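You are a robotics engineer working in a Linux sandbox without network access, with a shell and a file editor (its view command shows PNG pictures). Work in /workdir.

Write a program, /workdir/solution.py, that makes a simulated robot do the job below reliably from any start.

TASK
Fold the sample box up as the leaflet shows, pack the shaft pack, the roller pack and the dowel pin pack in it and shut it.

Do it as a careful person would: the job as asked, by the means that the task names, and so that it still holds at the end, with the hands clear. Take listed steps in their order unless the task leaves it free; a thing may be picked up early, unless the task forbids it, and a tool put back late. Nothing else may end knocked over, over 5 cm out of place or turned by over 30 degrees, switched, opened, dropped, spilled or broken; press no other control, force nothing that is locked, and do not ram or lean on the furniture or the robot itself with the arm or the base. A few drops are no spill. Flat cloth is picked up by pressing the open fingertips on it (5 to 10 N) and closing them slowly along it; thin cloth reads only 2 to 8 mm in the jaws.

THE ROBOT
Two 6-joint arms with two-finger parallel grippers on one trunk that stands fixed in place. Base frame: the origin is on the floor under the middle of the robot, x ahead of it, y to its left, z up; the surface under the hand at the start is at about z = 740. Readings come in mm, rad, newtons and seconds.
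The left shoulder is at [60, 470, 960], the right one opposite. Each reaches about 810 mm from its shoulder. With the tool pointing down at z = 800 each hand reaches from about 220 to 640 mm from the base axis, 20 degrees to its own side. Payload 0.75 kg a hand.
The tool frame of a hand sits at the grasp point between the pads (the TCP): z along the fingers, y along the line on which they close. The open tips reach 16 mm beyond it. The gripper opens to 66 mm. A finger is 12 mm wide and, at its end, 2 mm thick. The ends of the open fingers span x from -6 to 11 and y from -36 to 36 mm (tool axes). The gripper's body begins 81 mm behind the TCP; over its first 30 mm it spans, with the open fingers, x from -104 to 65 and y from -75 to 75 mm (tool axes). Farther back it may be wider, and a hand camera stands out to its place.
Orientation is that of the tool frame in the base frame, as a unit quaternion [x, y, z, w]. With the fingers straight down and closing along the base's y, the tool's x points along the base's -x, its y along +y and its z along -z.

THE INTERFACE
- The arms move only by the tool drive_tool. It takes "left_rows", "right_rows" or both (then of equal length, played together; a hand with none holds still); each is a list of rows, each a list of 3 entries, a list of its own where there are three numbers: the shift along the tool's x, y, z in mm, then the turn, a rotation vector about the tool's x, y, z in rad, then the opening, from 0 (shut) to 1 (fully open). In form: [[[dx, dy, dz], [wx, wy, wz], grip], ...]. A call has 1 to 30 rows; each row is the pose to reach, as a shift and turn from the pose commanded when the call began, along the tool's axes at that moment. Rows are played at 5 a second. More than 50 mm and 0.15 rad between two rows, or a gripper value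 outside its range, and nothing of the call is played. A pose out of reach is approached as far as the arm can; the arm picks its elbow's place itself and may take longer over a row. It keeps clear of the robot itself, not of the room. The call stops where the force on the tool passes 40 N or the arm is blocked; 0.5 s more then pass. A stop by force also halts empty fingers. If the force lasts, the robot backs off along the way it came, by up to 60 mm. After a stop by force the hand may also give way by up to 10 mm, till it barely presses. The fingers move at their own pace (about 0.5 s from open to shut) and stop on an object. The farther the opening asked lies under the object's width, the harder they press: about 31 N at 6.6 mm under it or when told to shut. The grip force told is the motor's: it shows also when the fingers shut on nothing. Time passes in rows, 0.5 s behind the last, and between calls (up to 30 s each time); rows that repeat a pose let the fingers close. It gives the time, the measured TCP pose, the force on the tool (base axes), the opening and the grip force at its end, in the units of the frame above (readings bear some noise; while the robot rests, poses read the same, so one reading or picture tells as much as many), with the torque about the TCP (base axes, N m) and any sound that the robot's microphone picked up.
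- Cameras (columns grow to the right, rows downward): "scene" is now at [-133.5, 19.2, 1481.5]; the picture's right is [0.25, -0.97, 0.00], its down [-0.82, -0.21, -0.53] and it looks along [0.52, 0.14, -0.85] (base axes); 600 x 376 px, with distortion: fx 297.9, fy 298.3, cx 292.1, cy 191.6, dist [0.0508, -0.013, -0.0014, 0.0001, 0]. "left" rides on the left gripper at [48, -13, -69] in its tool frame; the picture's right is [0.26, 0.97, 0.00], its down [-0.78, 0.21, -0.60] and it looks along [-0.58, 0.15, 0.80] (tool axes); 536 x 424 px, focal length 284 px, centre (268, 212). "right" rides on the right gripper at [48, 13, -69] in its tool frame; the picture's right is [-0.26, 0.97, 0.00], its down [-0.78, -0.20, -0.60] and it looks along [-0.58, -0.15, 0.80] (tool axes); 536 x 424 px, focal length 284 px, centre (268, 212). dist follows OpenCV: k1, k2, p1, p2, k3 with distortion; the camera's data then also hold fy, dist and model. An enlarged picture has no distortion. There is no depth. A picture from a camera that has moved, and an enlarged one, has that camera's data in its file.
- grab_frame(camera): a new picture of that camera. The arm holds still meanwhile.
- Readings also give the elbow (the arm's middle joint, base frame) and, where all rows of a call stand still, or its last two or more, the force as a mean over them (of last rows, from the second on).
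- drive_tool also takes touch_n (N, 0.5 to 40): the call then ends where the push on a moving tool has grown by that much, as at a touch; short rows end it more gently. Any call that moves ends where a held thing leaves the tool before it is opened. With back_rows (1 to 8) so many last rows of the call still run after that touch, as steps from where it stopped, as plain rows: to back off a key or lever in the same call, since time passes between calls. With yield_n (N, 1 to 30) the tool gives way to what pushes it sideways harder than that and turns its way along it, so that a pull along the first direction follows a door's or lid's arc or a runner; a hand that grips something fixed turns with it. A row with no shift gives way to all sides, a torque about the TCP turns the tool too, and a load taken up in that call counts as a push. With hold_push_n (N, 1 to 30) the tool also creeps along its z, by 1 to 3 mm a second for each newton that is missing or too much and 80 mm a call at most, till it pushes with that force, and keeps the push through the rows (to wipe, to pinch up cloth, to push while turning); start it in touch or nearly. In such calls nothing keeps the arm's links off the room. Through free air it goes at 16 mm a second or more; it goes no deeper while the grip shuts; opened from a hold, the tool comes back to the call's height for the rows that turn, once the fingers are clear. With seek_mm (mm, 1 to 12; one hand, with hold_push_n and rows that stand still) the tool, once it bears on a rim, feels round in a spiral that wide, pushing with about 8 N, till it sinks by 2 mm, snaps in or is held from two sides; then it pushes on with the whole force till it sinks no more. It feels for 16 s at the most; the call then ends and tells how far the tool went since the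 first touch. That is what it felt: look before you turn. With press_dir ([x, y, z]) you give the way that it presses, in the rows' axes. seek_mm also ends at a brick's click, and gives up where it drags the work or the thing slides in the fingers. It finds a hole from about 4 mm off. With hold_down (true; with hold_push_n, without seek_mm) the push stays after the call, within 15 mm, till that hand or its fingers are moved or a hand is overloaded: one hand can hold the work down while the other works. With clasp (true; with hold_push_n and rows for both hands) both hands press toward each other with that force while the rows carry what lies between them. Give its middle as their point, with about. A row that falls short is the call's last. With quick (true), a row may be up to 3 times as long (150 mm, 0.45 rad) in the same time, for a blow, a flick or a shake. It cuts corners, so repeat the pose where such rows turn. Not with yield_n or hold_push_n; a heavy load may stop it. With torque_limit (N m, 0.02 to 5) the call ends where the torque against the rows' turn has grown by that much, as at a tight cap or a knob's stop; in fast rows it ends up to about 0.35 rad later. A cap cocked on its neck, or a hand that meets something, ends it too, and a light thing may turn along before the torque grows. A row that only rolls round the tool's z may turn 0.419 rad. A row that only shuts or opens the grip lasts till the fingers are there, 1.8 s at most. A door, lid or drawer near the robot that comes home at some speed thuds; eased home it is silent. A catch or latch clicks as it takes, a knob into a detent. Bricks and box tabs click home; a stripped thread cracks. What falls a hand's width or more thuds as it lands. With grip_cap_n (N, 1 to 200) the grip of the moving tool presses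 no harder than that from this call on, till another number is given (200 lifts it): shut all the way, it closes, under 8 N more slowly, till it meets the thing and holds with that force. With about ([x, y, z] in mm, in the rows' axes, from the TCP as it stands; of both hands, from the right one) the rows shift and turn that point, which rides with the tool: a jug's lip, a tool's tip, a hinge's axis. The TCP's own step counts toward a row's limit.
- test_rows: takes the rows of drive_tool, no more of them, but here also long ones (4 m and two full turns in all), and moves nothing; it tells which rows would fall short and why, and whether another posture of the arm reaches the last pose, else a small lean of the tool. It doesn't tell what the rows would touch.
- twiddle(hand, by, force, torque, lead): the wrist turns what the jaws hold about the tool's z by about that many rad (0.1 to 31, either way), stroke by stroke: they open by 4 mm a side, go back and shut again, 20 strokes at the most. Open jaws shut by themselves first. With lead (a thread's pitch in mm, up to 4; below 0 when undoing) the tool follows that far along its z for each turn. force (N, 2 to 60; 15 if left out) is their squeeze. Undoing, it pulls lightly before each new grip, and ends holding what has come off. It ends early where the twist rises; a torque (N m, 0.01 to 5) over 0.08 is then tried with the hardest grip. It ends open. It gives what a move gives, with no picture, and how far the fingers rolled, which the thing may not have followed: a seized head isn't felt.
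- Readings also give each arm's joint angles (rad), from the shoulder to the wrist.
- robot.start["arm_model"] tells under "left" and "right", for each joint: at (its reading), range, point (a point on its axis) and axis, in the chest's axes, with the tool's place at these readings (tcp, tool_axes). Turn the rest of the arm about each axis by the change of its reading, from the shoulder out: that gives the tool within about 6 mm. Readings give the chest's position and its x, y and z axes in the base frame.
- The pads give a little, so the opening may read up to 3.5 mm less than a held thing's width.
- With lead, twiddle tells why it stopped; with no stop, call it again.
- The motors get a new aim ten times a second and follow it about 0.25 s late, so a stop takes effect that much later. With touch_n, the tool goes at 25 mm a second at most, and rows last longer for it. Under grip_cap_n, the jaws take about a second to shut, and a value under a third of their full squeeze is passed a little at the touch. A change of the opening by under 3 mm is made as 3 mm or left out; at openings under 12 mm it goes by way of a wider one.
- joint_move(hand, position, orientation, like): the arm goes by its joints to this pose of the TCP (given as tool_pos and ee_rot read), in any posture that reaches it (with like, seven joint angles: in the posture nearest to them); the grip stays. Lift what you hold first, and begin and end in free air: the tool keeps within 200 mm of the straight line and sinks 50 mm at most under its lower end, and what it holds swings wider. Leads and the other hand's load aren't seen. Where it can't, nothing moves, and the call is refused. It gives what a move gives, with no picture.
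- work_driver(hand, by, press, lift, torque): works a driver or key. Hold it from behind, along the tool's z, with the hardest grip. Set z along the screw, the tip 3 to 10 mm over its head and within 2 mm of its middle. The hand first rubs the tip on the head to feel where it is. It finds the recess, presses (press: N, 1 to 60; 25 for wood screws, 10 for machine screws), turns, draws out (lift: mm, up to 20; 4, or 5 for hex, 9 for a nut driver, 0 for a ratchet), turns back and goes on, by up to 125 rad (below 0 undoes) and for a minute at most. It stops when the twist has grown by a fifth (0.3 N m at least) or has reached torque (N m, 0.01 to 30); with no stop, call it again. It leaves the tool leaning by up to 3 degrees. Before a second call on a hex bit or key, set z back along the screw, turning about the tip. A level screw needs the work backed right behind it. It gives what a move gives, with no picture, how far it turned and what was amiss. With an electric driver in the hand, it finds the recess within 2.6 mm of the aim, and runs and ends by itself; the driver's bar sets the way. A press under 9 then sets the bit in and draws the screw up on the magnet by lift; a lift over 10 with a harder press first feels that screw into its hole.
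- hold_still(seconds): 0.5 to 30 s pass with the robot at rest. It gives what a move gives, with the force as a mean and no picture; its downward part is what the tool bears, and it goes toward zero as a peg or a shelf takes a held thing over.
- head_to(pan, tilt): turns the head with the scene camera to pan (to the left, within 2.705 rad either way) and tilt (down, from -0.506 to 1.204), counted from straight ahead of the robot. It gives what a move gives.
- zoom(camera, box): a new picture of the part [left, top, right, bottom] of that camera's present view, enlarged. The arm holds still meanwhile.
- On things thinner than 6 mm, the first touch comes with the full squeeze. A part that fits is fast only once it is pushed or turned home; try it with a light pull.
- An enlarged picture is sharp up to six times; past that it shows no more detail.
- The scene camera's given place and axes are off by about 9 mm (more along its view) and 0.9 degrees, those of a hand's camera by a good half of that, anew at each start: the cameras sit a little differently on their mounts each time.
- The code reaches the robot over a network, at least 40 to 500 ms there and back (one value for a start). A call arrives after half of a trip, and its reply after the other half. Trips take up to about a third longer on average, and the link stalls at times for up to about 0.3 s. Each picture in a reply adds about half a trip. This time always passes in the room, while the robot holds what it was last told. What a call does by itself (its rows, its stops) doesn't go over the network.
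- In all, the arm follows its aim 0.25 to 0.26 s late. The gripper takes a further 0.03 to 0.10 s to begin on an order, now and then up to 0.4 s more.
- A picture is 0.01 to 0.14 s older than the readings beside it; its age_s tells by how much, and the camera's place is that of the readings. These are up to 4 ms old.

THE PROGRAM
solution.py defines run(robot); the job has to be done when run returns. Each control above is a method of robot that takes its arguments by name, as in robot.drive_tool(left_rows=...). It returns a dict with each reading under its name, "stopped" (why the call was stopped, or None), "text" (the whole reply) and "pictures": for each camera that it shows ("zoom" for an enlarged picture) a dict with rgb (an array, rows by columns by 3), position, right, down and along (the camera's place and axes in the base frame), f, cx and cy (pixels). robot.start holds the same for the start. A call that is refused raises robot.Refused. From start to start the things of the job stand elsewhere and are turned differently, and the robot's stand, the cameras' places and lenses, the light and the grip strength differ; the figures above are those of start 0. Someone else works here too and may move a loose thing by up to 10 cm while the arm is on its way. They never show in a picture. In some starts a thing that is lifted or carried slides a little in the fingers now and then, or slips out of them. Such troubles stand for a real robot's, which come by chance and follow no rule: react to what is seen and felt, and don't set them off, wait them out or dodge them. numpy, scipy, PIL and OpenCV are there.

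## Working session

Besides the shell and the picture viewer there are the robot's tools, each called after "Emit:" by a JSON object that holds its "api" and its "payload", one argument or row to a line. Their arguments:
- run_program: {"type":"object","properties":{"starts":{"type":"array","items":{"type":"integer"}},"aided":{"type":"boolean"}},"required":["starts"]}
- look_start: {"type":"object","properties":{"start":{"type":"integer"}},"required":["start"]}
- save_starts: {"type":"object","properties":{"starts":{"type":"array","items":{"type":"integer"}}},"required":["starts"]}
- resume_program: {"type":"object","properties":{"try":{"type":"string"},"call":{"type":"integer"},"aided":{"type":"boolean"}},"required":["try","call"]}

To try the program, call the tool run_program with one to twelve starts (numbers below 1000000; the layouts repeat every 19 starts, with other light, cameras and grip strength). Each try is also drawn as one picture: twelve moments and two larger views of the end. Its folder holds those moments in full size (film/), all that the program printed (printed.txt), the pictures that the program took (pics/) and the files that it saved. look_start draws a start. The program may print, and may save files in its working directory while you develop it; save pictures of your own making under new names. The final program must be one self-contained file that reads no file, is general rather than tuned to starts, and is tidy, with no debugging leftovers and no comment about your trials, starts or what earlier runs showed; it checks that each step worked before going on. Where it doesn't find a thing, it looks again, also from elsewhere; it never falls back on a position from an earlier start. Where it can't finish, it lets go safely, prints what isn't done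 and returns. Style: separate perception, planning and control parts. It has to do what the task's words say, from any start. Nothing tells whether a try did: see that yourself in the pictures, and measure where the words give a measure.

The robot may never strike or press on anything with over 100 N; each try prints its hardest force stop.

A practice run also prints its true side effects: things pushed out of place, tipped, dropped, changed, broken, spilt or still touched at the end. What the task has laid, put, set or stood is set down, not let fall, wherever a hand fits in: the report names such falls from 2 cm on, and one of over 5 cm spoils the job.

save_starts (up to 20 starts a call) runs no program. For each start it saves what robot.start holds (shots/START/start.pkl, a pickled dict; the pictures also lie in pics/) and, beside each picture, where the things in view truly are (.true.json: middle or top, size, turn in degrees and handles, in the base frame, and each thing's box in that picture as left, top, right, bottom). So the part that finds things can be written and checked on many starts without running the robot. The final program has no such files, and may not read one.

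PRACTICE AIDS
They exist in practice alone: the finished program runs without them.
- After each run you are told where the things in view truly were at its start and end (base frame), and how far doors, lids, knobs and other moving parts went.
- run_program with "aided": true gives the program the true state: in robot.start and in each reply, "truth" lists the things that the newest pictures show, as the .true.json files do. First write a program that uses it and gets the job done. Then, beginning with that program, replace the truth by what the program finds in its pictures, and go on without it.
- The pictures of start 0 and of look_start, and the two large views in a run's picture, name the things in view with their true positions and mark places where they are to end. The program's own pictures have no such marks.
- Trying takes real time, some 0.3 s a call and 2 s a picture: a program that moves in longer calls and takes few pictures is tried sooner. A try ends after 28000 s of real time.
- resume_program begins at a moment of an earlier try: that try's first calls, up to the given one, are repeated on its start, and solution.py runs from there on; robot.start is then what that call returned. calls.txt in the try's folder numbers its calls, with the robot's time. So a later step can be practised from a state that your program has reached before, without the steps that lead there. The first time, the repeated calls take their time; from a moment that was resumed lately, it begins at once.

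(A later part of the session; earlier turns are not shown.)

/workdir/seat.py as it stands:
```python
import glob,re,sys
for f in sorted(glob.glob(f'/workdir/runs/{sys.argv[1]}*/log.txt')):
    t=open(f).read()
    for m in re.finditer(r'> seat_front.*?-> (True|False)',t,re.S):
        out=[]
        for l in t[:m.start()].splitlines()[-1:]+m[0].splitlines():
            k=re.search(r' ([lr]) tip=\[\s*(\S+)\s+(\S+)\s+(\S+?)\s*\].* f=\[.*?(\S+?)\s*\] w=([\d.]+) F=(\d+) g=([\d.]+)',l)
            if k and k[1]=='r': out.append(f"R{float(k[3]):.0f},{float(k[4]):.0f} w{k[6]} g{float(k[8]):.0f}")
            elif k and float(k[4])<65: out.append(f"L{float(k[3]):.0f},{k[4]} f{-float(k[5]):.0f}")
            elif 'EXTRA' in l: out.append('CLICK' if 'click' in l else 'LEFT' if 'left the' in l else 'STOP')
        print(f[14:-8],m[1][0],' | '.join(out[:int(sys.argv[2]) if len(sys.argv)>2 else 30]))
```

```bash
cd /workdir && cat src/control.py
```

```text
class Stopped(Exception):
    """A step can't go on: a move ended early, or a check failed."""


class Strained(Stopped):
    """A move ended because the hand presses as hard as the robot lets it."""


STIFFNESS = np.array([43.0, 265.0, 227.0, 120.0, 120.0, 10.4])
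STICKY = np.array([False, True, True, False, False, False])


class Step:
    """A point of a path: the tool's pose, the opening (mm) and the force (N) it exerts at a tool point. None keeps what was."""

    def __init__(self, pose=None, width=None, force=None, at=None):
        self.pose, self.width, self.force, self.at = pose, width, force, at

    def after(self, before):
        return Step(*(b if a is None else a for a, b in zip(vars(self).values(), vars(before).values())))

    def toward(self, other, t):
        force, at = ((1 - t) * np.asarray(a, float) + t * np.asarray(b, float) for a, b in ((self.force, other.force), (self.at, other.at)))
        return Step(blend(self.pose, other.pose, t), other.width, force, at)


def joints_near(hand, T, near):
    """Of the two wrist postures for a pose, the one nearer to the given joint angles."""
    q = joints_for(hand, T)
    if q is None:
        return None
    other = q * [1, 1, 1, 1, -1, 1] - np.array([0, 0, 0, 1, 0, 1]) * np.copysign(math.pi, q)
    return min((q, other), key=lambda c: np.abs(c - near)[3:].sum())


def lag(q, way):
    """How far the joints rest from their command, by friction and weight, after moving this way (-1 to 1 each)."""
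    upper, fore = UPPER * math.sin(q[1] + CRANK), FORE * math.sin(q[1] + q[2])
    hand = WRIST * (math.sin(q[1] + q[2]) * math.cos(q[4]) + math.cos(q[1] + q[2]) * math.sin(q[4]) * math.cos(q[3]))
    rising = np.array([-0.07, 0.38, -0.15, -0.30, -0.22, -0.22])
    falling = np.array([0.13, 2.05 + 0.004 * (upper + fore - 500), 0.75 + 0.0035 * (fore + hand - 300), 0.05, 0.25, 0.25])
    return np.radians(rising * (1 + way) + falling * (1 - way)) / 2


class Arm:
    """What is known of one arm: its readings and its last command."""

    def __init__(self, hand):
        self.hand = hand
        self.way, self.trim, self.step = np.zeros(6), np.zeros(6), Step(width=OPEN)
        self.q = self.read = self.width = self.force = self.command = self.wanted = self.driven = None

    def take(self, reply):
        h = self.hand
        self.q = np.delete(np.array(reply[h + "_joint angles"], float), 2)
        self.read = pose(forward(h, self.q)[0][:3, :3], reply[h + "_tool_pos"])
        self.width = reply[h + "_width"]
        self.force = np.array(reply.get(h + "_mean force", reply[h + "_ft_force"]))


class Control:
    """Moves the hands along true poses, making up for joint offsets, friction and the joints' give."""

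    def __init__(self, robot, world):
        self.robot, self.world, self.carrying, self.clicks = robot, world, False, 0
        self.arms = {h: Arm(h) for h in HANDS}
        self.take(robot.start)
        self.restart()

    def take(self, reply):
        self.reply = reply
        self.clicks += str(reply.get("heard")).count("click")
        for arm in self.arms.values():
            arm.take(reply)

    def call(self, control, **arguments):
        try:
            self.take(control(**arguments))
        except self.robot.Refused as refusal:
            raise Stopped(str(refusal)) from None

    def restart(self):
        """After a stop the robot sets both arms' commands anew, near the measured poses. The motors' torque tells how near."""
        for hand, arm in self.arms.items():
            strain = levers(hand, arm.q, (0, 0, 0)) @ arm.force / STIFFNESS + lag(arm.q, -0.35)
            arm.command, arm.wanted, arm.driven, arm.trim = forward(hand, arm.q - strain * STICKY)[0], arm.q.copy(), arm.q.copy(), np.zeros(6)
            arm.step = Step(self.tool(hand), arm.step.width, -max(arm.force[2] - 8, 0) * UP, (0, 0, TIP))

    def after_stop(self, moved):
        """A stop also relaxes a hand that stood still; if it was holding the card down, it presses again."""
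        holding = {h: [arm.step] for h, arm in self.arms.items() if h not in moved and arm.step.force[2] < -10}
        self.restart()
        if holding:
            self.play(holding, step=6, hold=1, wary=True)

    def touch(self, hand, y=0.0):
        """Corrects what is believed of an arm whose fingertip (at this y of the tool) stands on the flat card."""
        arm, offsets = self.arms[hand], {h: inv(self.tool(h)) @ self.goal(h) for h in HANDS}
        self.world.touch(hand, arm.q, arm.read, y)
        for h, offset in offsets.items():
            self.arms[h].step = Step(self.tool(h) @ offset).after(self.arms[h].step)

    def tool(self, hand):
        arm = self.arms[hand]
        return self.world.tool(hand, arm.q, arm.read)

    def goal(self, hand):
        return self.arms[hand].step.pose

    def miss(self, hand):
        """How far the fingertips are from where they should be."""
        return apply(self.tool(hand), (0, 0, TIP)) - apply(self.goal(hand), (0, 0, TIP))

    def readings_for(self, hand, T, near=None):
        q = joints_for(hand, T) if near is None else joints_near(hand, T, near)
        if q is None:
            raise Stopped(f"the {hand} hand can't reach {np.round(T[:3, 3])}")
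        return q - self.world.joint_error(hand, q)

    def jump(self, hand, T):
        """Goes to a pose by the joints, through free air."""
        arm = self.arms[hand]
        q = self.readings_for(hand, T)
        way = np.clip((q - arm.q) / 0.01, -1, 1)
        C = forward(hand, q - lag(q, way))[0]
        self.call(self.robot.joint_move, hand=hand, position=C[:3, 3].tolist(), like=np.insert(q, 2, 0).tolist(),
                  orientation=Rotation.from_matrix(C[:3, :3]).as_quat().tolist())
        trouble = self.reply["stopped"]
        if trouble:
            self.restart()
            raise Stopped(trouble)
        arm.command, arm.wanted, arm.driven, arm.way, arm.trim = C, q, q, way, np.zeros(6)
        arm.step = Step(T, force=np.zeros(3)).after(arm.step)

    def go(self, hand, *path, **options):
        self.play({hand: path}, **options)

    def settle(self, hand, within=2.0, tries=3, level=False):
        """Adds to the command what the joints fall short by, until the fingertips are in place (level: at any height) or push hard."""
        arm = self.arms[hand]
        for _ in range(tries):
            miss = self.miss(hand) * (1, 1, not level)
            spare = 34 - np.linalg.norm(arm.force)
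            if np.linalg.norm(miss) < within or spare < 3:
                break
            error = self.readings_for(hand, shift(-miss) @ self.tool(hand) if level else self.goal(hand), arm.q) - arm.q
            reversing = STICKY & (error * arm.way < 0)
            clear = np.abs(error) > np.radians(np.where(reversing, 0.25, 0.05))
            arm.trim = arm.trim + error * (clear & ~reversing) * min(0.4 * spare / np.linalg.norm(miss), 1)
            arm.way = np.where(clear, np.sign(error), arm.way)
            self.go(hand, Step(), hold=1, trimmed=True)

    def play(self, paths, step=30.0, spin=0.11, hold=0, trimmed=False, wary=False, **options):
        """Plays paths (poses or Steps) for one hand or both; step and spin are the most that a row moves.

        The joints' friction shows as force, so after a first force stop the rest is tried once more, slowly."""
        rows = self.rows(paths, step, spin, hold, trimmed)
        for first in range(0, len(next(iter(rows.values()))), 30):
            chunk = {h: r[first:first + 30] for h, r in rows.items()}
            arguments = {}
            for h, part in chunk.items():
                moves = [(inv(self.arms[h].command) @ row["command"], row["step"].width / OPEN) for row in part]
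                arguments[h + "_rows"] = [[D[:3, 3].tolist(), rotvec(D[:3, :3]).tolist(), float(g)] for D, g in moves]
            self.call(self.robot.drive_tool, **arguments, **options)
            trouble = self.reply["stopped"] or next((v for k, v in self.reply.items() if "out of reach" in k), "")
            row, short = re.search(r"row (\d+)", trouble), re.search(r"short by ([\d.]+) mm", trouble)
            played = int(row.group(1)) if row else 30
            for h, part in chunk.items():
                vars(self.arms[h]).update(part[:played or 1][-1])
            if self.reply["stopped"]:
                self.after_stop(paths)
            if trouble:
                strained = "passed its limit" in trouble and not wary
                harmless = ("left the tool" in trouble and not self.carrying) or (short and float(short.group(1)) < 8)
                if row is None or not (strained or harmless):
                    raise (Strained if "passed its limit" in trouble else Stopped)(trouble)
                rest = {h: [row["step"] for row in r[first + played - strained:]] for h, r in rows.items()}
                if rest[h]:
                    return self.play(rest, min(step, 6.0) if strained else step, spin, wary=wary or strained, **options)
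                for h, r in rows.items():
                    self.arms[h].step = r[-1]["step"]
                return

    def rows(self, paths, step, spin, hold, trimmed):
        now = {h: self.arms[h].step for h in paths}
        dense = {h: [] for h in paths}
        for i in range(max(len(p) for p in paths.values())):
            entries = {h: p[min(i, len(p) - 1)] for h, p in paths.items()}
            then = {h: (e if isinstance(e, Step) else Step(e)).after(now[h]) for h, e in entries.items()}
            sizes = [(*gap(now[h].pose, then[h].pose), np.linalg.norm(np.subtract(now[h].force, then[h].force))) for h in paths]
            count = max(1, math.ceil(np.max(np.array(sizes) / (step, spin, 5.0)) - 1e-6))
            for h in paths:
                dense[h] += [now[h].toward(then[h], k / count) for k in range(1, count + 1)]
            now = then
        rows = {h: [] for h in paths}
        for h in paths:
            arm = self.arms[h]
            q, last, way = arm.wanted, arm.driven, arm.way
            for k, s in enumerate(dense[h] + dense[h][-1:] * hold):
                q = self.readings_for(h, s.pose, q)
                trim = arm.trim * (1.0 if trimmed else max(0.0, 1 - (k + 1) / min(3, len(dense[h]))))
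                driven = q + levers(h, q, s.at) @ s.force / STIFFNESS
                way = np.clip(way + (driven - last) / math.radians(0.08), -1, 1)
                command = forward(h, np.clip(driven + trim - lag(q, way), LIMITS[:, 0] + 0.01, LIMITS[:, 1] - 0.01))[0]
                rows[h].append(dict(command=command, step=s, wanted=q, driven=driven, way=way, trim=trim))
                last = driven
        for h in paths:
            commands = [self.arms[h].command] + [row["command"] for row in rows[h]]
            if (np.array([gap(a, b) for a, b in zip(commands, commands[1:])]) > (48.0, 0.147)).any():
                if spin < 0.02:
                    raise Stopped(f"the {h} wrist would have to swing round")
                return self.rows(paths, step * 0.75, spin * 0.75, hold, trimmed)
        return rows
```

```bash
cd /workdir
python3 seat.py 061 40 | sed 's/ | /|/g' | cut -c1-420; echo; python3 seat.py 062 40 | grep -v start55 | sed 's/ | /|/g' | cut -c1-520
```

```text
061_start32 T R-77,28 w10.5 g26|R-78,27 w8.2 g17|L-79,61.4 f6|L-79,61. f16|R-82,10 w8.8 g16|CLICK|L-77,59.2 f22|R-82,10 w8.8 g17
061_start38 T R-76,25 w11.5 g20|R-78,24 w8.5 g11|L-80,61.4 f6|L-79,61.2 f16|R-82,11 w9.8 g4|L-78,59.6 f22|R-82,11 w9.4 g3|CLICK|L-78,62. f-9|R-81,11 w9.4 g3
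061_start39 T R-78,25 w9.5 g15|R-78,24 w8.4 g16|L-79,62. f8|L-79,61.7 f16|R-78,24 w9.7 g1|LEFT|LEFT|L-77,60.4 f23|L-77,60.4 f23|L-77,60.4 f23|R-78,24 w8.4 g28|L-77,60.2 f27|R-78,24 w8.4 g28|STOP|L-77,62.4 f-9|R-78,24 w8.4 g28|STOP|L-76,60.9 f-7|R-78,24 w8.4 g28|STOP|L-76,60.9 f-6|R-78,24 w8.4 g28|R-78,24 w8.6 g17|L-84,61.2 f6|L-82,60.9 f15|CLICK|R-78,24 w9.7 g1
061_start40 T R-78,25 w8.7 g19|R-78,25 w8.3 g17|L-79,61.8 f8|L-79,61.7 f16|R-80,10 w9.8 g0|L-78,60.2 f22|R-80,10 w9.4 g2|CLICK|L-78,59.6 f27|R-80,10 w9.4 g3
061_start41 T R-78,25 w8.5 g15|R-78,24 w8.3 g15|L-79,59.6 f6|L-79,59.5 f14|R-80,11 w9.9 g1|L-78,57.7 f21|CLICK|R-80,11 w9.7 g1
061_start42 T R-78,25 w8.5 g17|R-78,25 w8.2 g16|L-78,60.6 f6|L-78,60.3 f15|R-77,25 w12.5 g0|LEFT|L-77,59.4 f22|L-77,59.4 f22|R-77,25 w8.2 g31|L-76,59.3 f25|R-77,25 w8.2 g31|L-76,59.2 f29|R-77,25 w8.2 g31|STOP|L-77,61.7 f-6|R-77,26 w8.2 g30|STOP|L-76,60.6 f-6|R-78,25 w8.2 g31|R-78,25 w8.5 g16|L-79,64.9 f-4|L-82,60.2 f6|L-81,60.1 f16|CLICK|R-79,23 w9.8 g2
061_start44 T R-77,26 w9.0 g15|R-78,25 w8.6 g14|L-80,59.4 f7|L-80,59.3 f17|R-78,25 w9.4 g2|L-78,57.7 f21|CLICK|R-77,25 w9.4 g2
061_start45 T R-76,26 w12.2 g12|R-78,24 w8.5 g10|L-79,60.2 f6|L-79,59.7 f15|R-80,14 w9.3 g2|CLICK|L-76,58.3 f23|R-80,13 w9.3 g3

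062_start32 T R-77,26 w8.8 g16|R-78,25 w8.2 g15|L-78,60.4 f5|L-78,60.1 f13|R-77,25 w13.6 g1|R-77,25 w8.5 g19|L-76,58.9 f21|L-76,58.9 f25|STOP|L-77,61.3 f31|L-60,56.3 f32|STOP|STOP|R-77,62 w66.0 g0|R-77,160 w66.0 g0|R-578,244 w66.0 g0|L52,23.1 f-2|L52,8.4 f15|R-166,95 w66.0 g0|R-115,70 w66.0 g0|LEFT|L49,8.4 f15|R-78,21 w13.9 g1|R-80,21 w8.2 g19|R-80,21 w8.2 g19|L-82,60.5 f5|L-81,60. f14|R-80,19 w13.3 g0|R-80,18 w10.2 g3|L-81,59.8 f20|L-81,59.7 f25|STOP|L-81,62.4 f31|L-64,55.4 f32|STOP|STOP|STOP|R-80,59 w66.0 g0|R-80
062_start43 T R-77,26 w9.6 g18|R-78,26 w8.4 g16|L-80,61.9 f7|L-79,62. f17|R-78,22 w13.6 g1|R-78,22 w8.6 g14|L-78,61.3 f22|L-78,61.3 f27|STOP|L-79,63.9 f-10|STOP|L-78,61.4 f-6|STOP|L-77,61. f-5|R-78,22 w8.6 g15|L-83,61.2 f8|L-82,61.5 f18|CLICK|R-79,15 w12.6 g0|R-78,15 w8.8 g14
062_start46 T R-77,24 w8.1 g23|R-77,24 w8.1 g22|STOP|L-78,57.7 f8|L-77,57.7 f17|R-75,24 w13.3 g0|R-76,26 w9.1 g20|L-76,57. f23|STOP|L-76,59.1 f31|L-70,59.1 f27|STOP|STOP|R-78,57 w66.0 g0|R-80,152 w66.0 g0|R-571,243 w66.0 g0|L53,22.4 f1|L53,8.5 f16|R-166,96 w66.0 g0|R-115,71 w66.0 g0|R-116,69 w66.0 g0|R-115,70 w66.0 g0|R-114,70 w66.0 g0|R-78,20 w15.5 g2|R-80,19 w8.1 g24|R-80,19 w8.2 g24|L-80,57.9 f4|L-80,57.9 f17|R-80,19 w13.2 g0|R-80,19 w11.3 g3|L-79,57.1 f22|STOP|L-79,59.8 f28|L-71,59.1 f27|STOP|STOP|STOP|R-76,65 
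062_start47 T R-78,24 w8.4 g18|R-78,24 w8.4 g18|L-79,60.4 f4|L-79,60.4 f16|R-76,27 w12.6 g0|R-76,27 w10.2 g3|L-78,59.7 f22|L-77,59.7 f26|STOP|L-77,62.2 f-10|STOP|L-76,59.6 f-7|STOP|L-75,59.6 f-8|R-76,27 w8.6 g17|L-83,60.1 f6|L-82,59.7 f18|CLICK|R-78,20 w12.6 g0|R-77,19 w8.6 g17
062_start48 T R-76,27 w9.2 g20|R-77,26 w8.3 g18|L-78,58.8 f6|L-78,58.8 f17|R-77,24 w13.4 g0|R-76,24 w10.4 g5|L-77,58.4 f19|L-77,58.3 f25|STOP|L-77,61. f-10|STOP|L-76,58.8 f-6|STOP|L-76,58.7 f-6|R-76,24 w8.5 g18|L-80,58.8 f5|L-80,58.6 f16|R-76,21 w12.5 g0|R-76,21 w9.6 g2|CLICK|L-78,57.5 f22
062_start49 T R-78,24 w8.6 g20|R-78,24 w8.3 g19|L-79,57.3 f3|L-79,57.3 f16|R-79,22 w13.3 g0|R-79,22 w9.4 g2|L-77,55.8 f21|CLICK|L-76,55.4 f25
062_start50 F R-77,24 w8.5 g16|R-77,24 w8.5 g15|L-79,62.1 f6|L-79,61.6 f15|R-77,23 w13.6 g0|R-77,23 w9.2 g14|L-78,60.8 f22|STOP|L-78,63.2 f30|L-68,62.6 f28|R-76,23 w8.7 g12|R-80,19 w13.1 g2|R-80,19 w13.1 g2|R-80,18 w8.5 g14|R-82,12 w11.5 g1|R-81,12 w9.0 g5
062_start50 T R-80,19 w8.3 g16|R-79,19 w8.5 g16|L-81,61.9 f7|L-81,61.1 f15|R-79,18 w13.6 g0|R-79,18 w8.7 g15|CLICK|L-80,59.7 f22
062_start52 T R-77,25 w8.6 g21|R-77,24 w8.3 g20|L-77,58.3 f3|L-77,58.2 f14|R-78,22 w13.5 g0|R-77,22 w9.9 g4|L-76,57. f21|STOP|L-76,60. f29|L-67,58.8 f30|STOP|STOP|R-73,70 w66.0 g0|R-76,171 w66.0 g0|R-558,244 w66.0 g0|L51,22.3 f1|L50,8.7 f14|R-168,94 w66.0 g0|R-166,91 w66.0 g0|R-164,92 w66.0 g0|R-116,68 w66.0 g0|R-115,69 w66.0 g0|R-76,20 w16.1 g0|R-79,19 w8.1 g23|R-79,19 w8.3 g23|L-79,58.4 f6|L-79,58.1 f14|R-78,18 w13.3 g0|R-78,18 w10.9 g2|L-78,57.4 f21|L-78,57.2 f26|STOP|L-79,59.9 f-11|STOP|L-78,57.9 f-5|STOP|L-78,
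062_start53 T R-76,29 w12.5 g17|R-78,27 w8.4 g14|L-78,58.4 f3|L-78,58.1 f15|R-77,26 w12.8 g0|R-77,26 w11.0 g4|L-77,57.9 f21|L-77,57.9 f26|STOP|L-77,59.5 f-9|STOP|L-76,57.2 f-6|STOP|L-75,56.9 f-7|R-77,26 w8.6 g16|L-80,57.4 f6|L-78,57.7 f18|CLICK|R-79,18 w13.0 g0|R-77,18 w9.2 g3
062_start54 F R-77,26 w8.4 g18|R-77,26 w8.4 g18|L-77,58.7 f5|L-77,58.6 f15|R-77,23 w13.5 g0|R-77,23 w10.3 g4|L-76,57.8 f21|L-75,57.7 f25|STOP|L-76,60.5 f-10|STOP|L-75,58.5 f30|L-52,39.7 f31|R-76,23 w8.4 g16|STOP|R-78,17 w12.7 g1|R-79,15 w8.1 g22|R-79,15 w8.1 g22|R-81,6 w11.3 g2|R-82,6 w8.9 g6
062_start54 T R-79,20 w8.1 g20|R-79,20 w8.1 g20|L-80,59.2 f3|L-80,59.1 f13|R-79,19 w13.5 g0|R-79,19 w11.1 g2|L-79,58.2 f19|STOP|L-80,61.1 f28|L-70,61.2 f30|STOP|STOP|STOP|R-76,61 w65.9 g0|R-77,162 w65.9 g0|R-563,244 w65.9 g0|L52,22.7 f-5|L52,8.3 f15|R-167,95 w65.9 g0|R-114,71 w65.9 g0|R-116,69 w65.9 g0|R-114,71 w65.9 g0|R-115,69 w65.9 g0|LEFT|L50,8.4 f17|R-76,20 w14.6 g1|R-78,20 w8.1 g22|R-78,20 w8.1 g23|L-79,59.1 f4|L-79,58.7 f14|R-76,21 w13.5 g0|R-77,21 w8.6 g15|L-78,58. f22|L-78,58. f26|L-78,57.9 f29|STOP|L-78,6
062_start56 T R-75,31 w13.7 g17|R-78,24 w8.3 g13|L-79,60.4 f5|L-79,60. f17|R-78,20 w12.6 g1|R-77,20 w9.7 g8|L-78,59.6 f23|L-78,59.6 f27|L-77,59.5 f30|CLICK|L-76,58. f33
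```

```bash
cd /workdir && grep -n "def seat_pose" -B3 -A12 src/plan.py; grep -n "def roll_path" -A24 src/plan.py; grep -n "ROLL_AT\|TOP_PRESS\|LOCKED\|FRONTS\b" src/plan.py src/model.py src/vision.py; sed -n 1,60p src/model.py
```

```text
182-    return pushing(fork, 1, stations, 0.8)
183-
184-
185:def seat_pose(box, v):
186-    """The shut fingers' edge on the front wall's top, leaning out of the way of the hand that holds the wall."""
187-    return box @ pressing((-72, v, 59), rot(-Y_AXIS * math.radians(28)) @ aim(-90, 6))
188-
189-
190-def back_path(fork):
191-    """The lower finger wedges under the flap and carries the lid up till the back wall stands."""
192-    points = [np.array([262.0, 0, 0.5]), np.array([236.0, 0, 1.0])] + [under(r, a) for r, a in ((218, 5), (203, 14), (195, 26))]
193-    points += [under(192, a) for a in np.linspace(38, 90, 5)]
194-    return pushing(fork, 1, [(p, -42, OPEN) for p in points], 0.5)
195-
196-
197-LID = 153.0
170:def roll_path(fork, front):
171-    """The outer finger wedges the front wall up from this angle and holds it there while the inner one rolls the inner wall down."""
172-    if front < 28:
173-        stations = [(np.array([72.0, 0, 0.5]), -42, OPEN), (np.array([50.0, 0, 1.5]), -42, OPEN)]
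174-    else:
175-        stations = [(under(r, front - 12), -45, OPEN) for r in (72, 47)]
176-    raising = ((22, 47, -44), (45, 48, -48), (65, 49, -48), (80, 47, -45), (88, 43, -42))
177-    stations += [(under(r, a), tilt, OPEN) for a, r, tilt in raising if a > front - 8]
178-    for top, inner, tilt in ((10, 85, -36), (25, 95, -27), (38, 102, -17), (52, 108, -8), (60, 110, -3)):
179-        point = on_inner_wall(89, top, inner, 39)
180-        width = (CARD / 2 - point[0]) / spoke(tilt)[0]
181-        stations.append((point + width * spoke(tilt), tilt, width))
182-    return pushing(fork, 1, stations, 0.8)
183-
184-
185-def seat_pose(box, v):
186-    """The shut fingers' edge on the front wall's top, leaning out of the way of the hand that holds the wall."""
187-    return box @ pressing((-72, v, 59), rot(-Y_AXIS * math.radians(28)) @ aim(-90, 6))
188-
189-
190-def back_path(fork):
191-    """The lower finger wedges under the flap and carries the lid up till the back wall stands."""
192-    points = [np.array([262.0, 0, 0.5]), np.array([236.0, 0, 1.0])] + [under(r, a) for r, a in ((218, 5), (203, 14), (195, 26))]
193-    points += [under(192, a) for a in np.linspace(38, 90, 5)]
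194-    return pushing(fork, 1, [(p, -42, OPEN) for p in points], 0.5)
src/plan.py:68:LIFT_PRESS, LIFT_PUSH, ROLL_AT = 26.0, 5.0, 30.0
src/plan.py:260:TOP_PRESS = pressing((0, -77.5, 57), aim(90, 0))
src/plan.py:290:    rolling = curl_path(front) + knee_path(front, 27) + roll_path(Fork(box, "front", ROLL_AT, 0), 10)
src/model.py:52:LOCKED = dict(front=89.6, top=79, inner=101, sideL=88.8, sideR=88.8, earFL=89.6, earFR=89.6)
src/model.py:54:FRONTS = [dict(front=f, top=t, inner=i) for f, t, i in ((0, 0, 8), (22, 2, 14), (45, 5, 15), (9, 9, 85), (20, 32, 85), (36, 32, 85), (52, 30, 82), (90, 79, 101))]


CARD = 3.0
HALF_U, HALF_V, WALL = 96.5, 81.5, 53.0


class Panel:
    """A flat piece of the blank: outline (u, v) with a flag for each cut edge, and its crease."""

    def __init__(self, parent, crease, axis, outline, cut, mirror=(1, 1)):
        m = np.array(mirror, float)
        self.parent, self.outline, self.cut = parent, np.array(outline, float) * m, cut
        self.crease = np.append(np.array(crease, float) * m, CARD / 2)
        self.axis = np.append(np.array(axis, float) * m[::-1], 0.0)
        edges = np.roll(self.outline, -1, 0) - self.outline
        normals = np.column_stack([edges[:, 1], -edges[:, 0]]) / np.linalg.norm(edges, axis=1)[:, None]
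        self.normals = normals * np.sign(normals[0] @ (self.outline[0] - self.outline.mean(0)))
        self.offsets = (self.normals * self.outline).sum(1)
        self.corners = np.array([(u, v, z) for z in (0, CARD) for u, v in self.outline])


def strip(u0, u1, v0, v1):
    return [(-u0, v0), (u0, v0), (u1, v1), (-u1, v1)]


def make_panels():
    """The box frame has u toward the right side and v toward the lid. Tray and back wall turn about their common crease."""
    panels = {
        "base": Panel(None, (0, 81.5), (-1, 0), strip(96.5, 96.5, -81.5, 81.5), "...."),
        "front": Panel("base", (0, -81.5), (-1, 0), strip(98, 98, -81.5, -134.5), ".c.c"),
        "top": Panel("front", (0, -134.5), (-1, 0), strip(93.5, 93.5, -134.5, -141.5), ".c.c"),
        "inner": Panel("top", (0, -141.5), (-1, 0), [(-93.4, -141.5), (93.4, -141.5), (91, -192), (71, -192), (35, -192),
                                                    (-35, -192), (-71, -192), (-91, -192)], ".cc.c.cc"),
        "back": Panel(None, (0, 81.5), (1, 0), strip(96.5, 96.5, 81.5, 134.5), ".c.c"),
        "lid": Panel("back", (0, 134.5), (1, 0), strip(92.3, 92.3, 134.5, 287.5), "...."),
        "flap": Panel("lid", (0, 287.5), (1, 0), strip(87, 75.5, 287.5, 332.5), ".ccc"),
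    }
    ear = [(99.7, 78.5), (147.6, 78.5), (147.6, 119), (138, 138.2), (99.7, 138.2)]
    wing = [(92.3, 141.7), (100.7, 143), (109, 148.2), (119.2, 158.6), (137, 190.5), (137, 263.6), (92.3, 280.8)]
    for tag, s in (("R", 1), ("L", -1)):
        panels["side" + tag] = Panel("base", (96.5, 0), (0, -1), [(96.5, -78.5), (149.5, -78.5), (149.5, 78.5), (96.5, 78.5)], ".c..", (s, 1))
        panels["earB" + tag] = Panel("side" + tag, (0, 78.5), (1, 0), ear, ".cccc", (s, 1))
        panels["earF" + tag] = Panel("side" + tag, (0, 78.5), (1, 0), ear, ".cccc", (s, -1))
        panels["wing" + tag] = Panel("lid", (92.3, 0), (0, -1), wing, "cccccc.", (s, 1))
        panels["tab" + tag] = Panel("inner", (0, -192), (-1, 0), [(35.6, -192), (70.6, -192), (69, -195), (37.2, -195)], "..c.", (s, 1))
    return panels


PANELS = make_panels()
CREASES = [name for name in PANELS if not name.startswith("tab")]
EARS = [name for name in PANELS if name.startswith("ear")]
LOCKED = dict(front=89.6, top=79, inner=101, sideL=88.8, sideR=88.8, earFL=89.6, earFR=89.6)
# Shapes in which the front and the lid may come to rest.
FRONTS = [dict(front=f, top=t, inner=i) for f, t, i in ((0, 0, 8), (22, 2, 14), (45, 5, 15), (9, 9, 85), (20, 32, 85), (36, 32, 85), (52, 30, 82), (90, 79, 101))]
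LIDS = [dict(back=b, lid=l) for b, l in ((0, 0), (23, 0), (45, 0), (45, 22), (50, 44), (70, 44), (88, 50), (88, 65), (88, 78), (88, 92))]
SLOTS = [((s * 34.8, v), (s * 71.5, v), (0, n)) for s in (1, -1) for v, n in ((-72.5, -1), (-77.0, 1))] + \
        [((s * u, -73.7), (s * u, -75.8), (s * n, 0)) for s in (1, -1) for u, n in ((34.8, 1), (71.5, -1))]


def fold(angles):
```

```bash
cd /workdir && ./seg 62 47 343 364 | cut -c1-170; echo; ./seg 62 43 374 390 | cut -c1-170
```

```text
 .343 1845 l tip=[-73.9 11. 74.] d=[-1.9 1.2 -0.] f=[0.5 -0.6 0.7] w=0.0 F=3 g=25.1
 .344 1848 r tip=[33.3 -78.2 24.2] d=[3.3 1.3 10.7] f=[2.9 3. -9.7] w=8.4 F=16 g=17.5
 .345 1849 l tip=[-73.3 -78.8 71.4] d=[-1.3 2. -1.6] f=[0.2 -0.2 1.5] w=0.0 F=14 g=25.1
 .346 1850 l tip=[-72.3 -81.6 72.2] d=[-0.3 -0.8 -0.9] f=[0.6 -1.1 0.2] w=0.0 F=15 g=25.0
 .347 1851 l tip=[-72.9 -79.2 60.4] d=[-0.9 1.6 0.4] f=[-0.5 1.3 -4.4] w=0.0 F=16 g=24.9
 .348 1852 l tip=[-72.9 -78.9 60.4] d=[-0. 0.3 -0.1] f=[-0.4 3.9 -16.1] w=0.0 F=29 g=24.6
 .349 1853 r tip=[35.4 -76.1 27.2] d=[1.9 1.9 6.3] f=[2.6 2.3 -7.8] w=12.6 F=2 g=0.1
 .350 1854 r tip=[35.6 -76. 27.2] d=[2.1 2. 6.3] f=[2.2 2. -7.5] w=10.2 F=11 g=2.9
 .351 1858 l tip=[-72.7 -77.5 59.7] d=[0.1 0.1 -0.1] f=[-1. 6.5 -21.9] w=0.0 F=35 g=25.0
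 .352 1858 l tip=[-72.7 -77.4 59.7] d=[-0. 0.1 0.] f=[-0.8 6.8 -26.1] w=0.0 F=39 g=24.9
 EXTRA 353 ['stopped in row 2 (left hand): 40 N 
 .353 1858 l tip=[-70.5 -77.3 62.2] d=[0. 0. 0.] f=[-1.8 3.5 10.3] w=0.0 F=4 g=0.0
 EXTRA 354 ['stopped in row 8 (left hand): 44 N 
 .354 1858 l tip=[-71.6 -75.8 59.6] d=[0. 0. 0.] f=[0.3 -1. 7.3] w=0.0 F=2 g=0.1
 EXTRA 355 ['stopped in row 8 (left hand): 40 N 
 .355 1858 l tip=[-71.7 -75.3 59.6] d=[0. 0. 0.] f=[0.3 -1. 7.6] w=0.0 F=1 g=0.1
 .356 1859 l tip=[-84. -71.9 72.9] d=[-5.2 1.9 -7.5] f=[2.2 -3.7 1.8] w=0.0 F=14 g=0.0
 .357 1848 r tip=[35.6 -75.8 27.1] d=[0.1 -0.1 0.] f=[0.2 0.2 -0.8] w=8.6 F=4 g=16.7
 .358 1849 l tip=[-74.7 -81.3 65.9] d=[-2.7 1.7 -7.1] f=[-0.2 1. 4.] w=0.0 F=14 g=0.1
 .359 1850 l tip=[-71.5 -83.6 65.7] d=[0.5 -0.6 -7.3] f=[-0.9 2.5 5.] w=0.0 F=15 g=0.1
 .360 1851 l tip=[-71.3 -82.8 60.1] d=[0.7 0.2 0.1] f=[-1. 2.7 -5.6] w=0.0 F=17 g=0.0
 .361 1852 l tip=[-71.7 -82. 59.7] d=[-0.4 0.7 -0.4] f=[0.4 2.7 -18.1] w=0.0 F=31 g=0.0
 EXTRA 362 [('heard', 'click, click')]
 .362 1853 r tip=[36.1 -77.7 20.3] d=[-0.2 -0.7 -3.8] f=[-4.1 -3.8 6.6] w=12.6 F=4 g=0.1
 .363 1854 r tip=[33.9 -77.3 18.7] d=[-2.4 -0.4 -5.4] f=[-2. -2.1 5.8] w=8.6 F=3 g=17.4
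 .364 1859 l tip=[-79.2 -80.1 70.3] d=[-1.3 1.2 -10.] f=[-1.5 3.6 5.8] w=0.0 F=17 g=0.0

 .374 1851 l tip=[-72.8 -79.8 61.9] d=[-0.8 0.7 1.9] f=[0.6 -1.1 -7.4] w=0.0 F=15 g=20.6
 .375 1852 l tip=[-73. -79.2 62.] d=[-0.2 0.6 0.] f=[0.3 2.1 -17.3] w=0.0 F=20 g=20.5
 .376 1853 r tip=[32.7 -77.8 22.3] d=[-2.1 0.1 0.2] f=[-0.5 -0.4 1.2] w=13.6 F=17 g=0.6
 .377 1854 r tip=[32.6 -77.7 22.3] d=[-2.2 0.2 0.2] f=[-0.5 -0.4 1.2] w=8.6 F=7 g=14.3
 .378 1858 l tip=[-73.2 -78.3 61.3] d=[-0.1 -0. 0.1] f=[-0.5 5.8 -22.5] w=0.0 F=31 g=20.2
 .379 1858 l tip=[-73.4 -78.3 61.3] d=[-0.2 -0. -0.] f=[0.2 4.5 -27.3] w=0.0 F=32 g=20.0
 EXTRA 380 ['stopped in row 2 (left hand): 40 N 
 .380 1858 l tip=[-71.6 -79. 63.9] d=[0. 0. 0.] f=[-1.1 2.3 9.6] w=0.0 F=4 g=0.0
 EXTRA 381 ['stopped in row 8 (left hand): 43 N 
 .381 1858 l tip=[-73.1 -77.7 61.4] d=[0. 0. 0.] f=[0.4 -1.5 6.4] w=0.0 F=4 g=0.1
 EXTRA 382 ['stopped in row 9 (left hand): 48 N 
 .382 1858 l tip=[-73.2 -77.2 61.] d=[0. 0. 0.] f=[0.2 -0.9 5.] w=0.0 F=6 g=0.0
 .383 1859 l tip=[-82.6 -76.2 78.1] d=[-2.2 -0.4 -2.3] f=[0.8 -1.4 -0.1] w=0.0 F=16 g=0.0
 .384 1848 r tip=[32.4 -78. 22.3] d=[-0.1 -0.1 0.1] f=[-1.6 -1.2 1.6] w=8.6 F=15 g=14.7
 .385 1849 l tip=[-72. -82.5 71.8] d=[-0. 0.2 -1.3] f=[0.8 -2.4 -0.1] w=0.0 F=15 g=0.0
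 .386 1851 l tip=[-72.8 -83.2 61.2] d=[-0.8 -0.5 1.2] f=[0.6 -1.2 -7.5] w=0.0 F=15 g=0.0
 .387 1852 l tip=[-73.1 -82.3 61.5] d=[-0.3 0.9 0.2] f=[1.1 0.4 -17.8] w=0.0 F=27 g=0.1
 EXTRA 388 [('heard', 'click, click')]
 .388 1853 r tip=[31.9 -78.8 15.2] d=[-1.5 -0.6 -4.] f=[0.2 0.2 2.] w=12.6 F=3 g=0.0
 .389 1854 r tip=[31.8 -78.3 15.3] d=[-1.6 -0.1 -3.9] f=[-0.5 -0.5 2.6] w=8.8 F=3 g=14.5
 .390 1859 l tip=[-81.7 -82.5 79.] d=[-2.3 -0.8 -1.3] f=[-0.2 1.4 2.] w=0.0 F=18 g=0.1
```

```bash
cd /workdir && ./seg 62 52 286 302 | cut -c1-190; echo;  python3 seat.py 060 22 | sed 's/ | /|/g' | cut -c1-330
```

```text
 .286 1648 l tip=[-26.9 166.6 103.3] d=[-0.6 2.6 -1.3] f=[0.8 -1.1 0.9] w=65.8 F=11 g=0.1
 .288 1845 l tip=[-74.2 12.7 74.1] d=[-2.2 2. 0.] f=[0.9 -1.2 0.8] w=0.0 F=4 g=25.9
 .289 1848 r tip=[33.2 -77.2 24.4] d=[3.2 2.3 10.9] f=[-2.1 -2. -3.5] w=8.3 F=14 g=20.4
 .290 1849 l tip=[-71.8 -78.6 73.7] d=[0.2 1.3 0.7] f=[1.1 -2.9 -0.1] w=0.0 F=15 g=25.8
 .291 1850 l tip=[-71.5 -79.1 74.3] d=[0.5 0.8 1.3] f=[0.5 -2. 0.6] w=0.0 F=15 g=25.8
 .292 1851 l tip=[-72.1 -77.1 58.3] d=[-0.1 2.8 -1.7] f=[-1. 2. -2.9] w=0.0 F=12 g=25.7
 .293 1852 l tip=[-72.1 -77. 58.2] d=[0. 0.1 -0.2] f=[-1.7 6.7 -14.1] w=0.0 F=28 g=26.0
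 .294 1853 r tip=[32.1 -78. 21.7] d=[-1.3 -1. 0.4] f=[0.5 0.3 -0.3] w=13.5 F=15 g=0.5
 .295 1854 r tip=[32. -77.3 21.7] d=[-1.4 -0.3 0.5] f=[-2.7 -2.6 4.7] w=9.9 F=19 g=3.8
 .296 1858 l tip=[-72.2 -76.3 57.] d=[0. 0.1 -0.1] f=[-0.5 5.4 -21.] w=0.0 F=28 g=25.3
 EXTRA 297 ['stopped in row 3 (left hand): 40 N 
 .297 1858 l tip=[-70.4 -76.5 60.] d=[0. 0. 0.] f=[1.1 -2.5 -28.9] w=0.0 F=38 g=0.0
 .298 1858 l tip=[-58.8 -67.2 58.8] d=[11.6 9.3 -1.2] f=[3.2 -6. -30.5] w=0.0 F=15 g=0.1
 EXTRA 299 [('left hand out of reach, approached as far as the arm can', 'row 3 (row 3: the arm would meet the other arm; short by 15.0 mm and 0.035 r
 .299 1859 l tip=[-58.7 -79.1 81.] d=[11.7 -2.6 21.1] f=[0.3 -1.2 -22.5] w=0.0 F=5 g=0.1
Trying again, since row 3 (row 3: the arm would meet the other arm; short by 15.0 mm and 0.035 rad).
> withdraw #299 t=484
 EXTRA 300 [('left hand out of reach, approached as far as the arm can', 'row 1 (row 1: the arm would meet the other arm; short by 18.0 mm and 0.035 r
 .300 1663 l tip=[-58.7 -79.1 81.] d=[7.8 -1.8 14.1] f=[-0. -0.3 -14.7] w=0.0 F=5 g=0.0
 .301 1663 r tip=[37.4 -72.8 70.2] d=[6.2 5.1 8.5] f=[-3.6 -3.2 -4.1] w=66.0 F=5 g=0.1
 .302 1664 r tip=[36.2 -75.6 171.1] d=[5. 2.3 11.1] f=[-3.3 -2.8 -6.] w=66.0 F=5 g=0.1

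060_start24 T R-77,24 w8.3 g20|R-77,24 w8.5 g14|L-79,62.1 f6|L-79,62.1 f15|R-77,23 w8.8 g7|CLICK|L-77,60. f22|R-77,21 w9.2 g7
060_start27 T R-78,26 w8.8 g19|R-78,25 w8.0 g26|L-78,57.6 f3|L-78,57.5 f14|R-78,25 w8.8 g8|L-77,57. f22|R-78,24 w9.2 g4|L-76,56.1 f25|CLICK|R-78,23 w9.2 g4|STOP|R-80,63 w65.5 g0|R-79,163 w65.5 g0|R-569,243 w65.5 g0|R-26,19 w2.2 g0|R-25,5 w2.2 g0|L306,15.9 f-0|L307,2.6 f13|L303,2.3 f20|L298,19.3 f24|L300,21.5 f-4|L320,40.1 f-5
060_start28 T R-76,35 w12.0 g25|R-78,32 w8.4 g14|L-80,61.2 f6|L-79,61. f14|R-78,27 w9.2 g6|CLICK|L-78,59. f19|R-78,26 w9.2 g6
060_start31 T R-77,25 w8.2 g20|R-77,25 w8.4 g14|L-77,60.9 f7|L-77,60.5 f16|R-77,25 w8.8 g7|L-76,59.6 f20|R-78,23 w9.3 g4|CLICK|L-74,58.2 f27|R-78,23 w9.3 g5
060_start32 F R-77,25 w8.2 g20|R-77,25 w8.2 g20|L-78,60.1 f7|L-77,60.1 f14|R-77,25 w8.2 g20|L-77,59.8 f22|R-77,24 w8.5 g20|STOP|L-76,62.5 f-9|R-77,24 w8.5 g20|L-75,59.5 f28|R-76,24 w8.5 g20|STOP|L-75,60.1 f-6|R-77,24 w8.5 g20|STOP|L-75,60.1 f-7|R-77,24 w8.5 g21|STOP|L-74,60.1 f-7|R-77,23 w8.5 g21|R-77,23 w8.5 g20
060_start32 F R-79,18 w8.2 g24|R-79,18 w8.2 g24|L-80,60.6 f8|L-80,60.4 f14|R-79,18 w8.2 g25|L-80,60.3 f21|R-79,18 w8.2 g24|STOP|L-80,62.8 f-10|R-79,18 w8.2 g24|STOP|L-79,60.4 f-7|R-79,18 w8.2 g24|STOP|L-79,60.4 f-6|R-79,18 w8.2 g25|STOP|L-79,60.3 f-6|R-79,18 w8.2 g25|STOP|L-79,60.3 f-6|R-78,18 w8.2 g25
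060_start32 T R-79,20 w8.2 g24|R-79,20 w8.2 g24|L-80,60.5 f6|L-80,60.2 f16|R-79,20 w8.2 g24|L-80,60.2 f21|R-79,19 w8.2 g24|STOP|L-80,62.1 f-13|R-80,19 w8.2 g24|STOP|L-78,60.1 f-7|R-79,19 w8.2 g24|STOP|L-78,60.2 f-7|R-79,19 w8.2 g24|STOP|L-78,60.3 f-6|R-80,19 w8.2 g24|STOP|L-78,60.1 f-7|R-80,19 w8.2 g25
060_start35 T R-77,28 w8.8 g26|R-78,27 w8.3 g13|L-79,58.9 f5|L-78,58.5 f15|R-78,23 w9.4 g7|CLICK|L-77,57. f21|R-78,22 w9.1 g6
060_start36 T R-77,26 w8.1 g32|R-78,26 w8.4 g14|L-78,59. f5|L-77,58.9 f17|R-77,24 w9.0 g7|L-76,57.4 f20|CLICK|R-77,23 w9.3 g4
060_start37 T R-78,25 w9.8 g16|R-79,24 w8.6 g14|L-80,60.1 f6|L-79,60. f16|R-79,24 w9.0 g6|L-78,59.5 f22|R-79,24 w9.0 g5|L-78,58.7 f25|R-78,24 w9.0 g6|CLICK|L-77,58.1 f29|R-78,24 w9.4 g3
```

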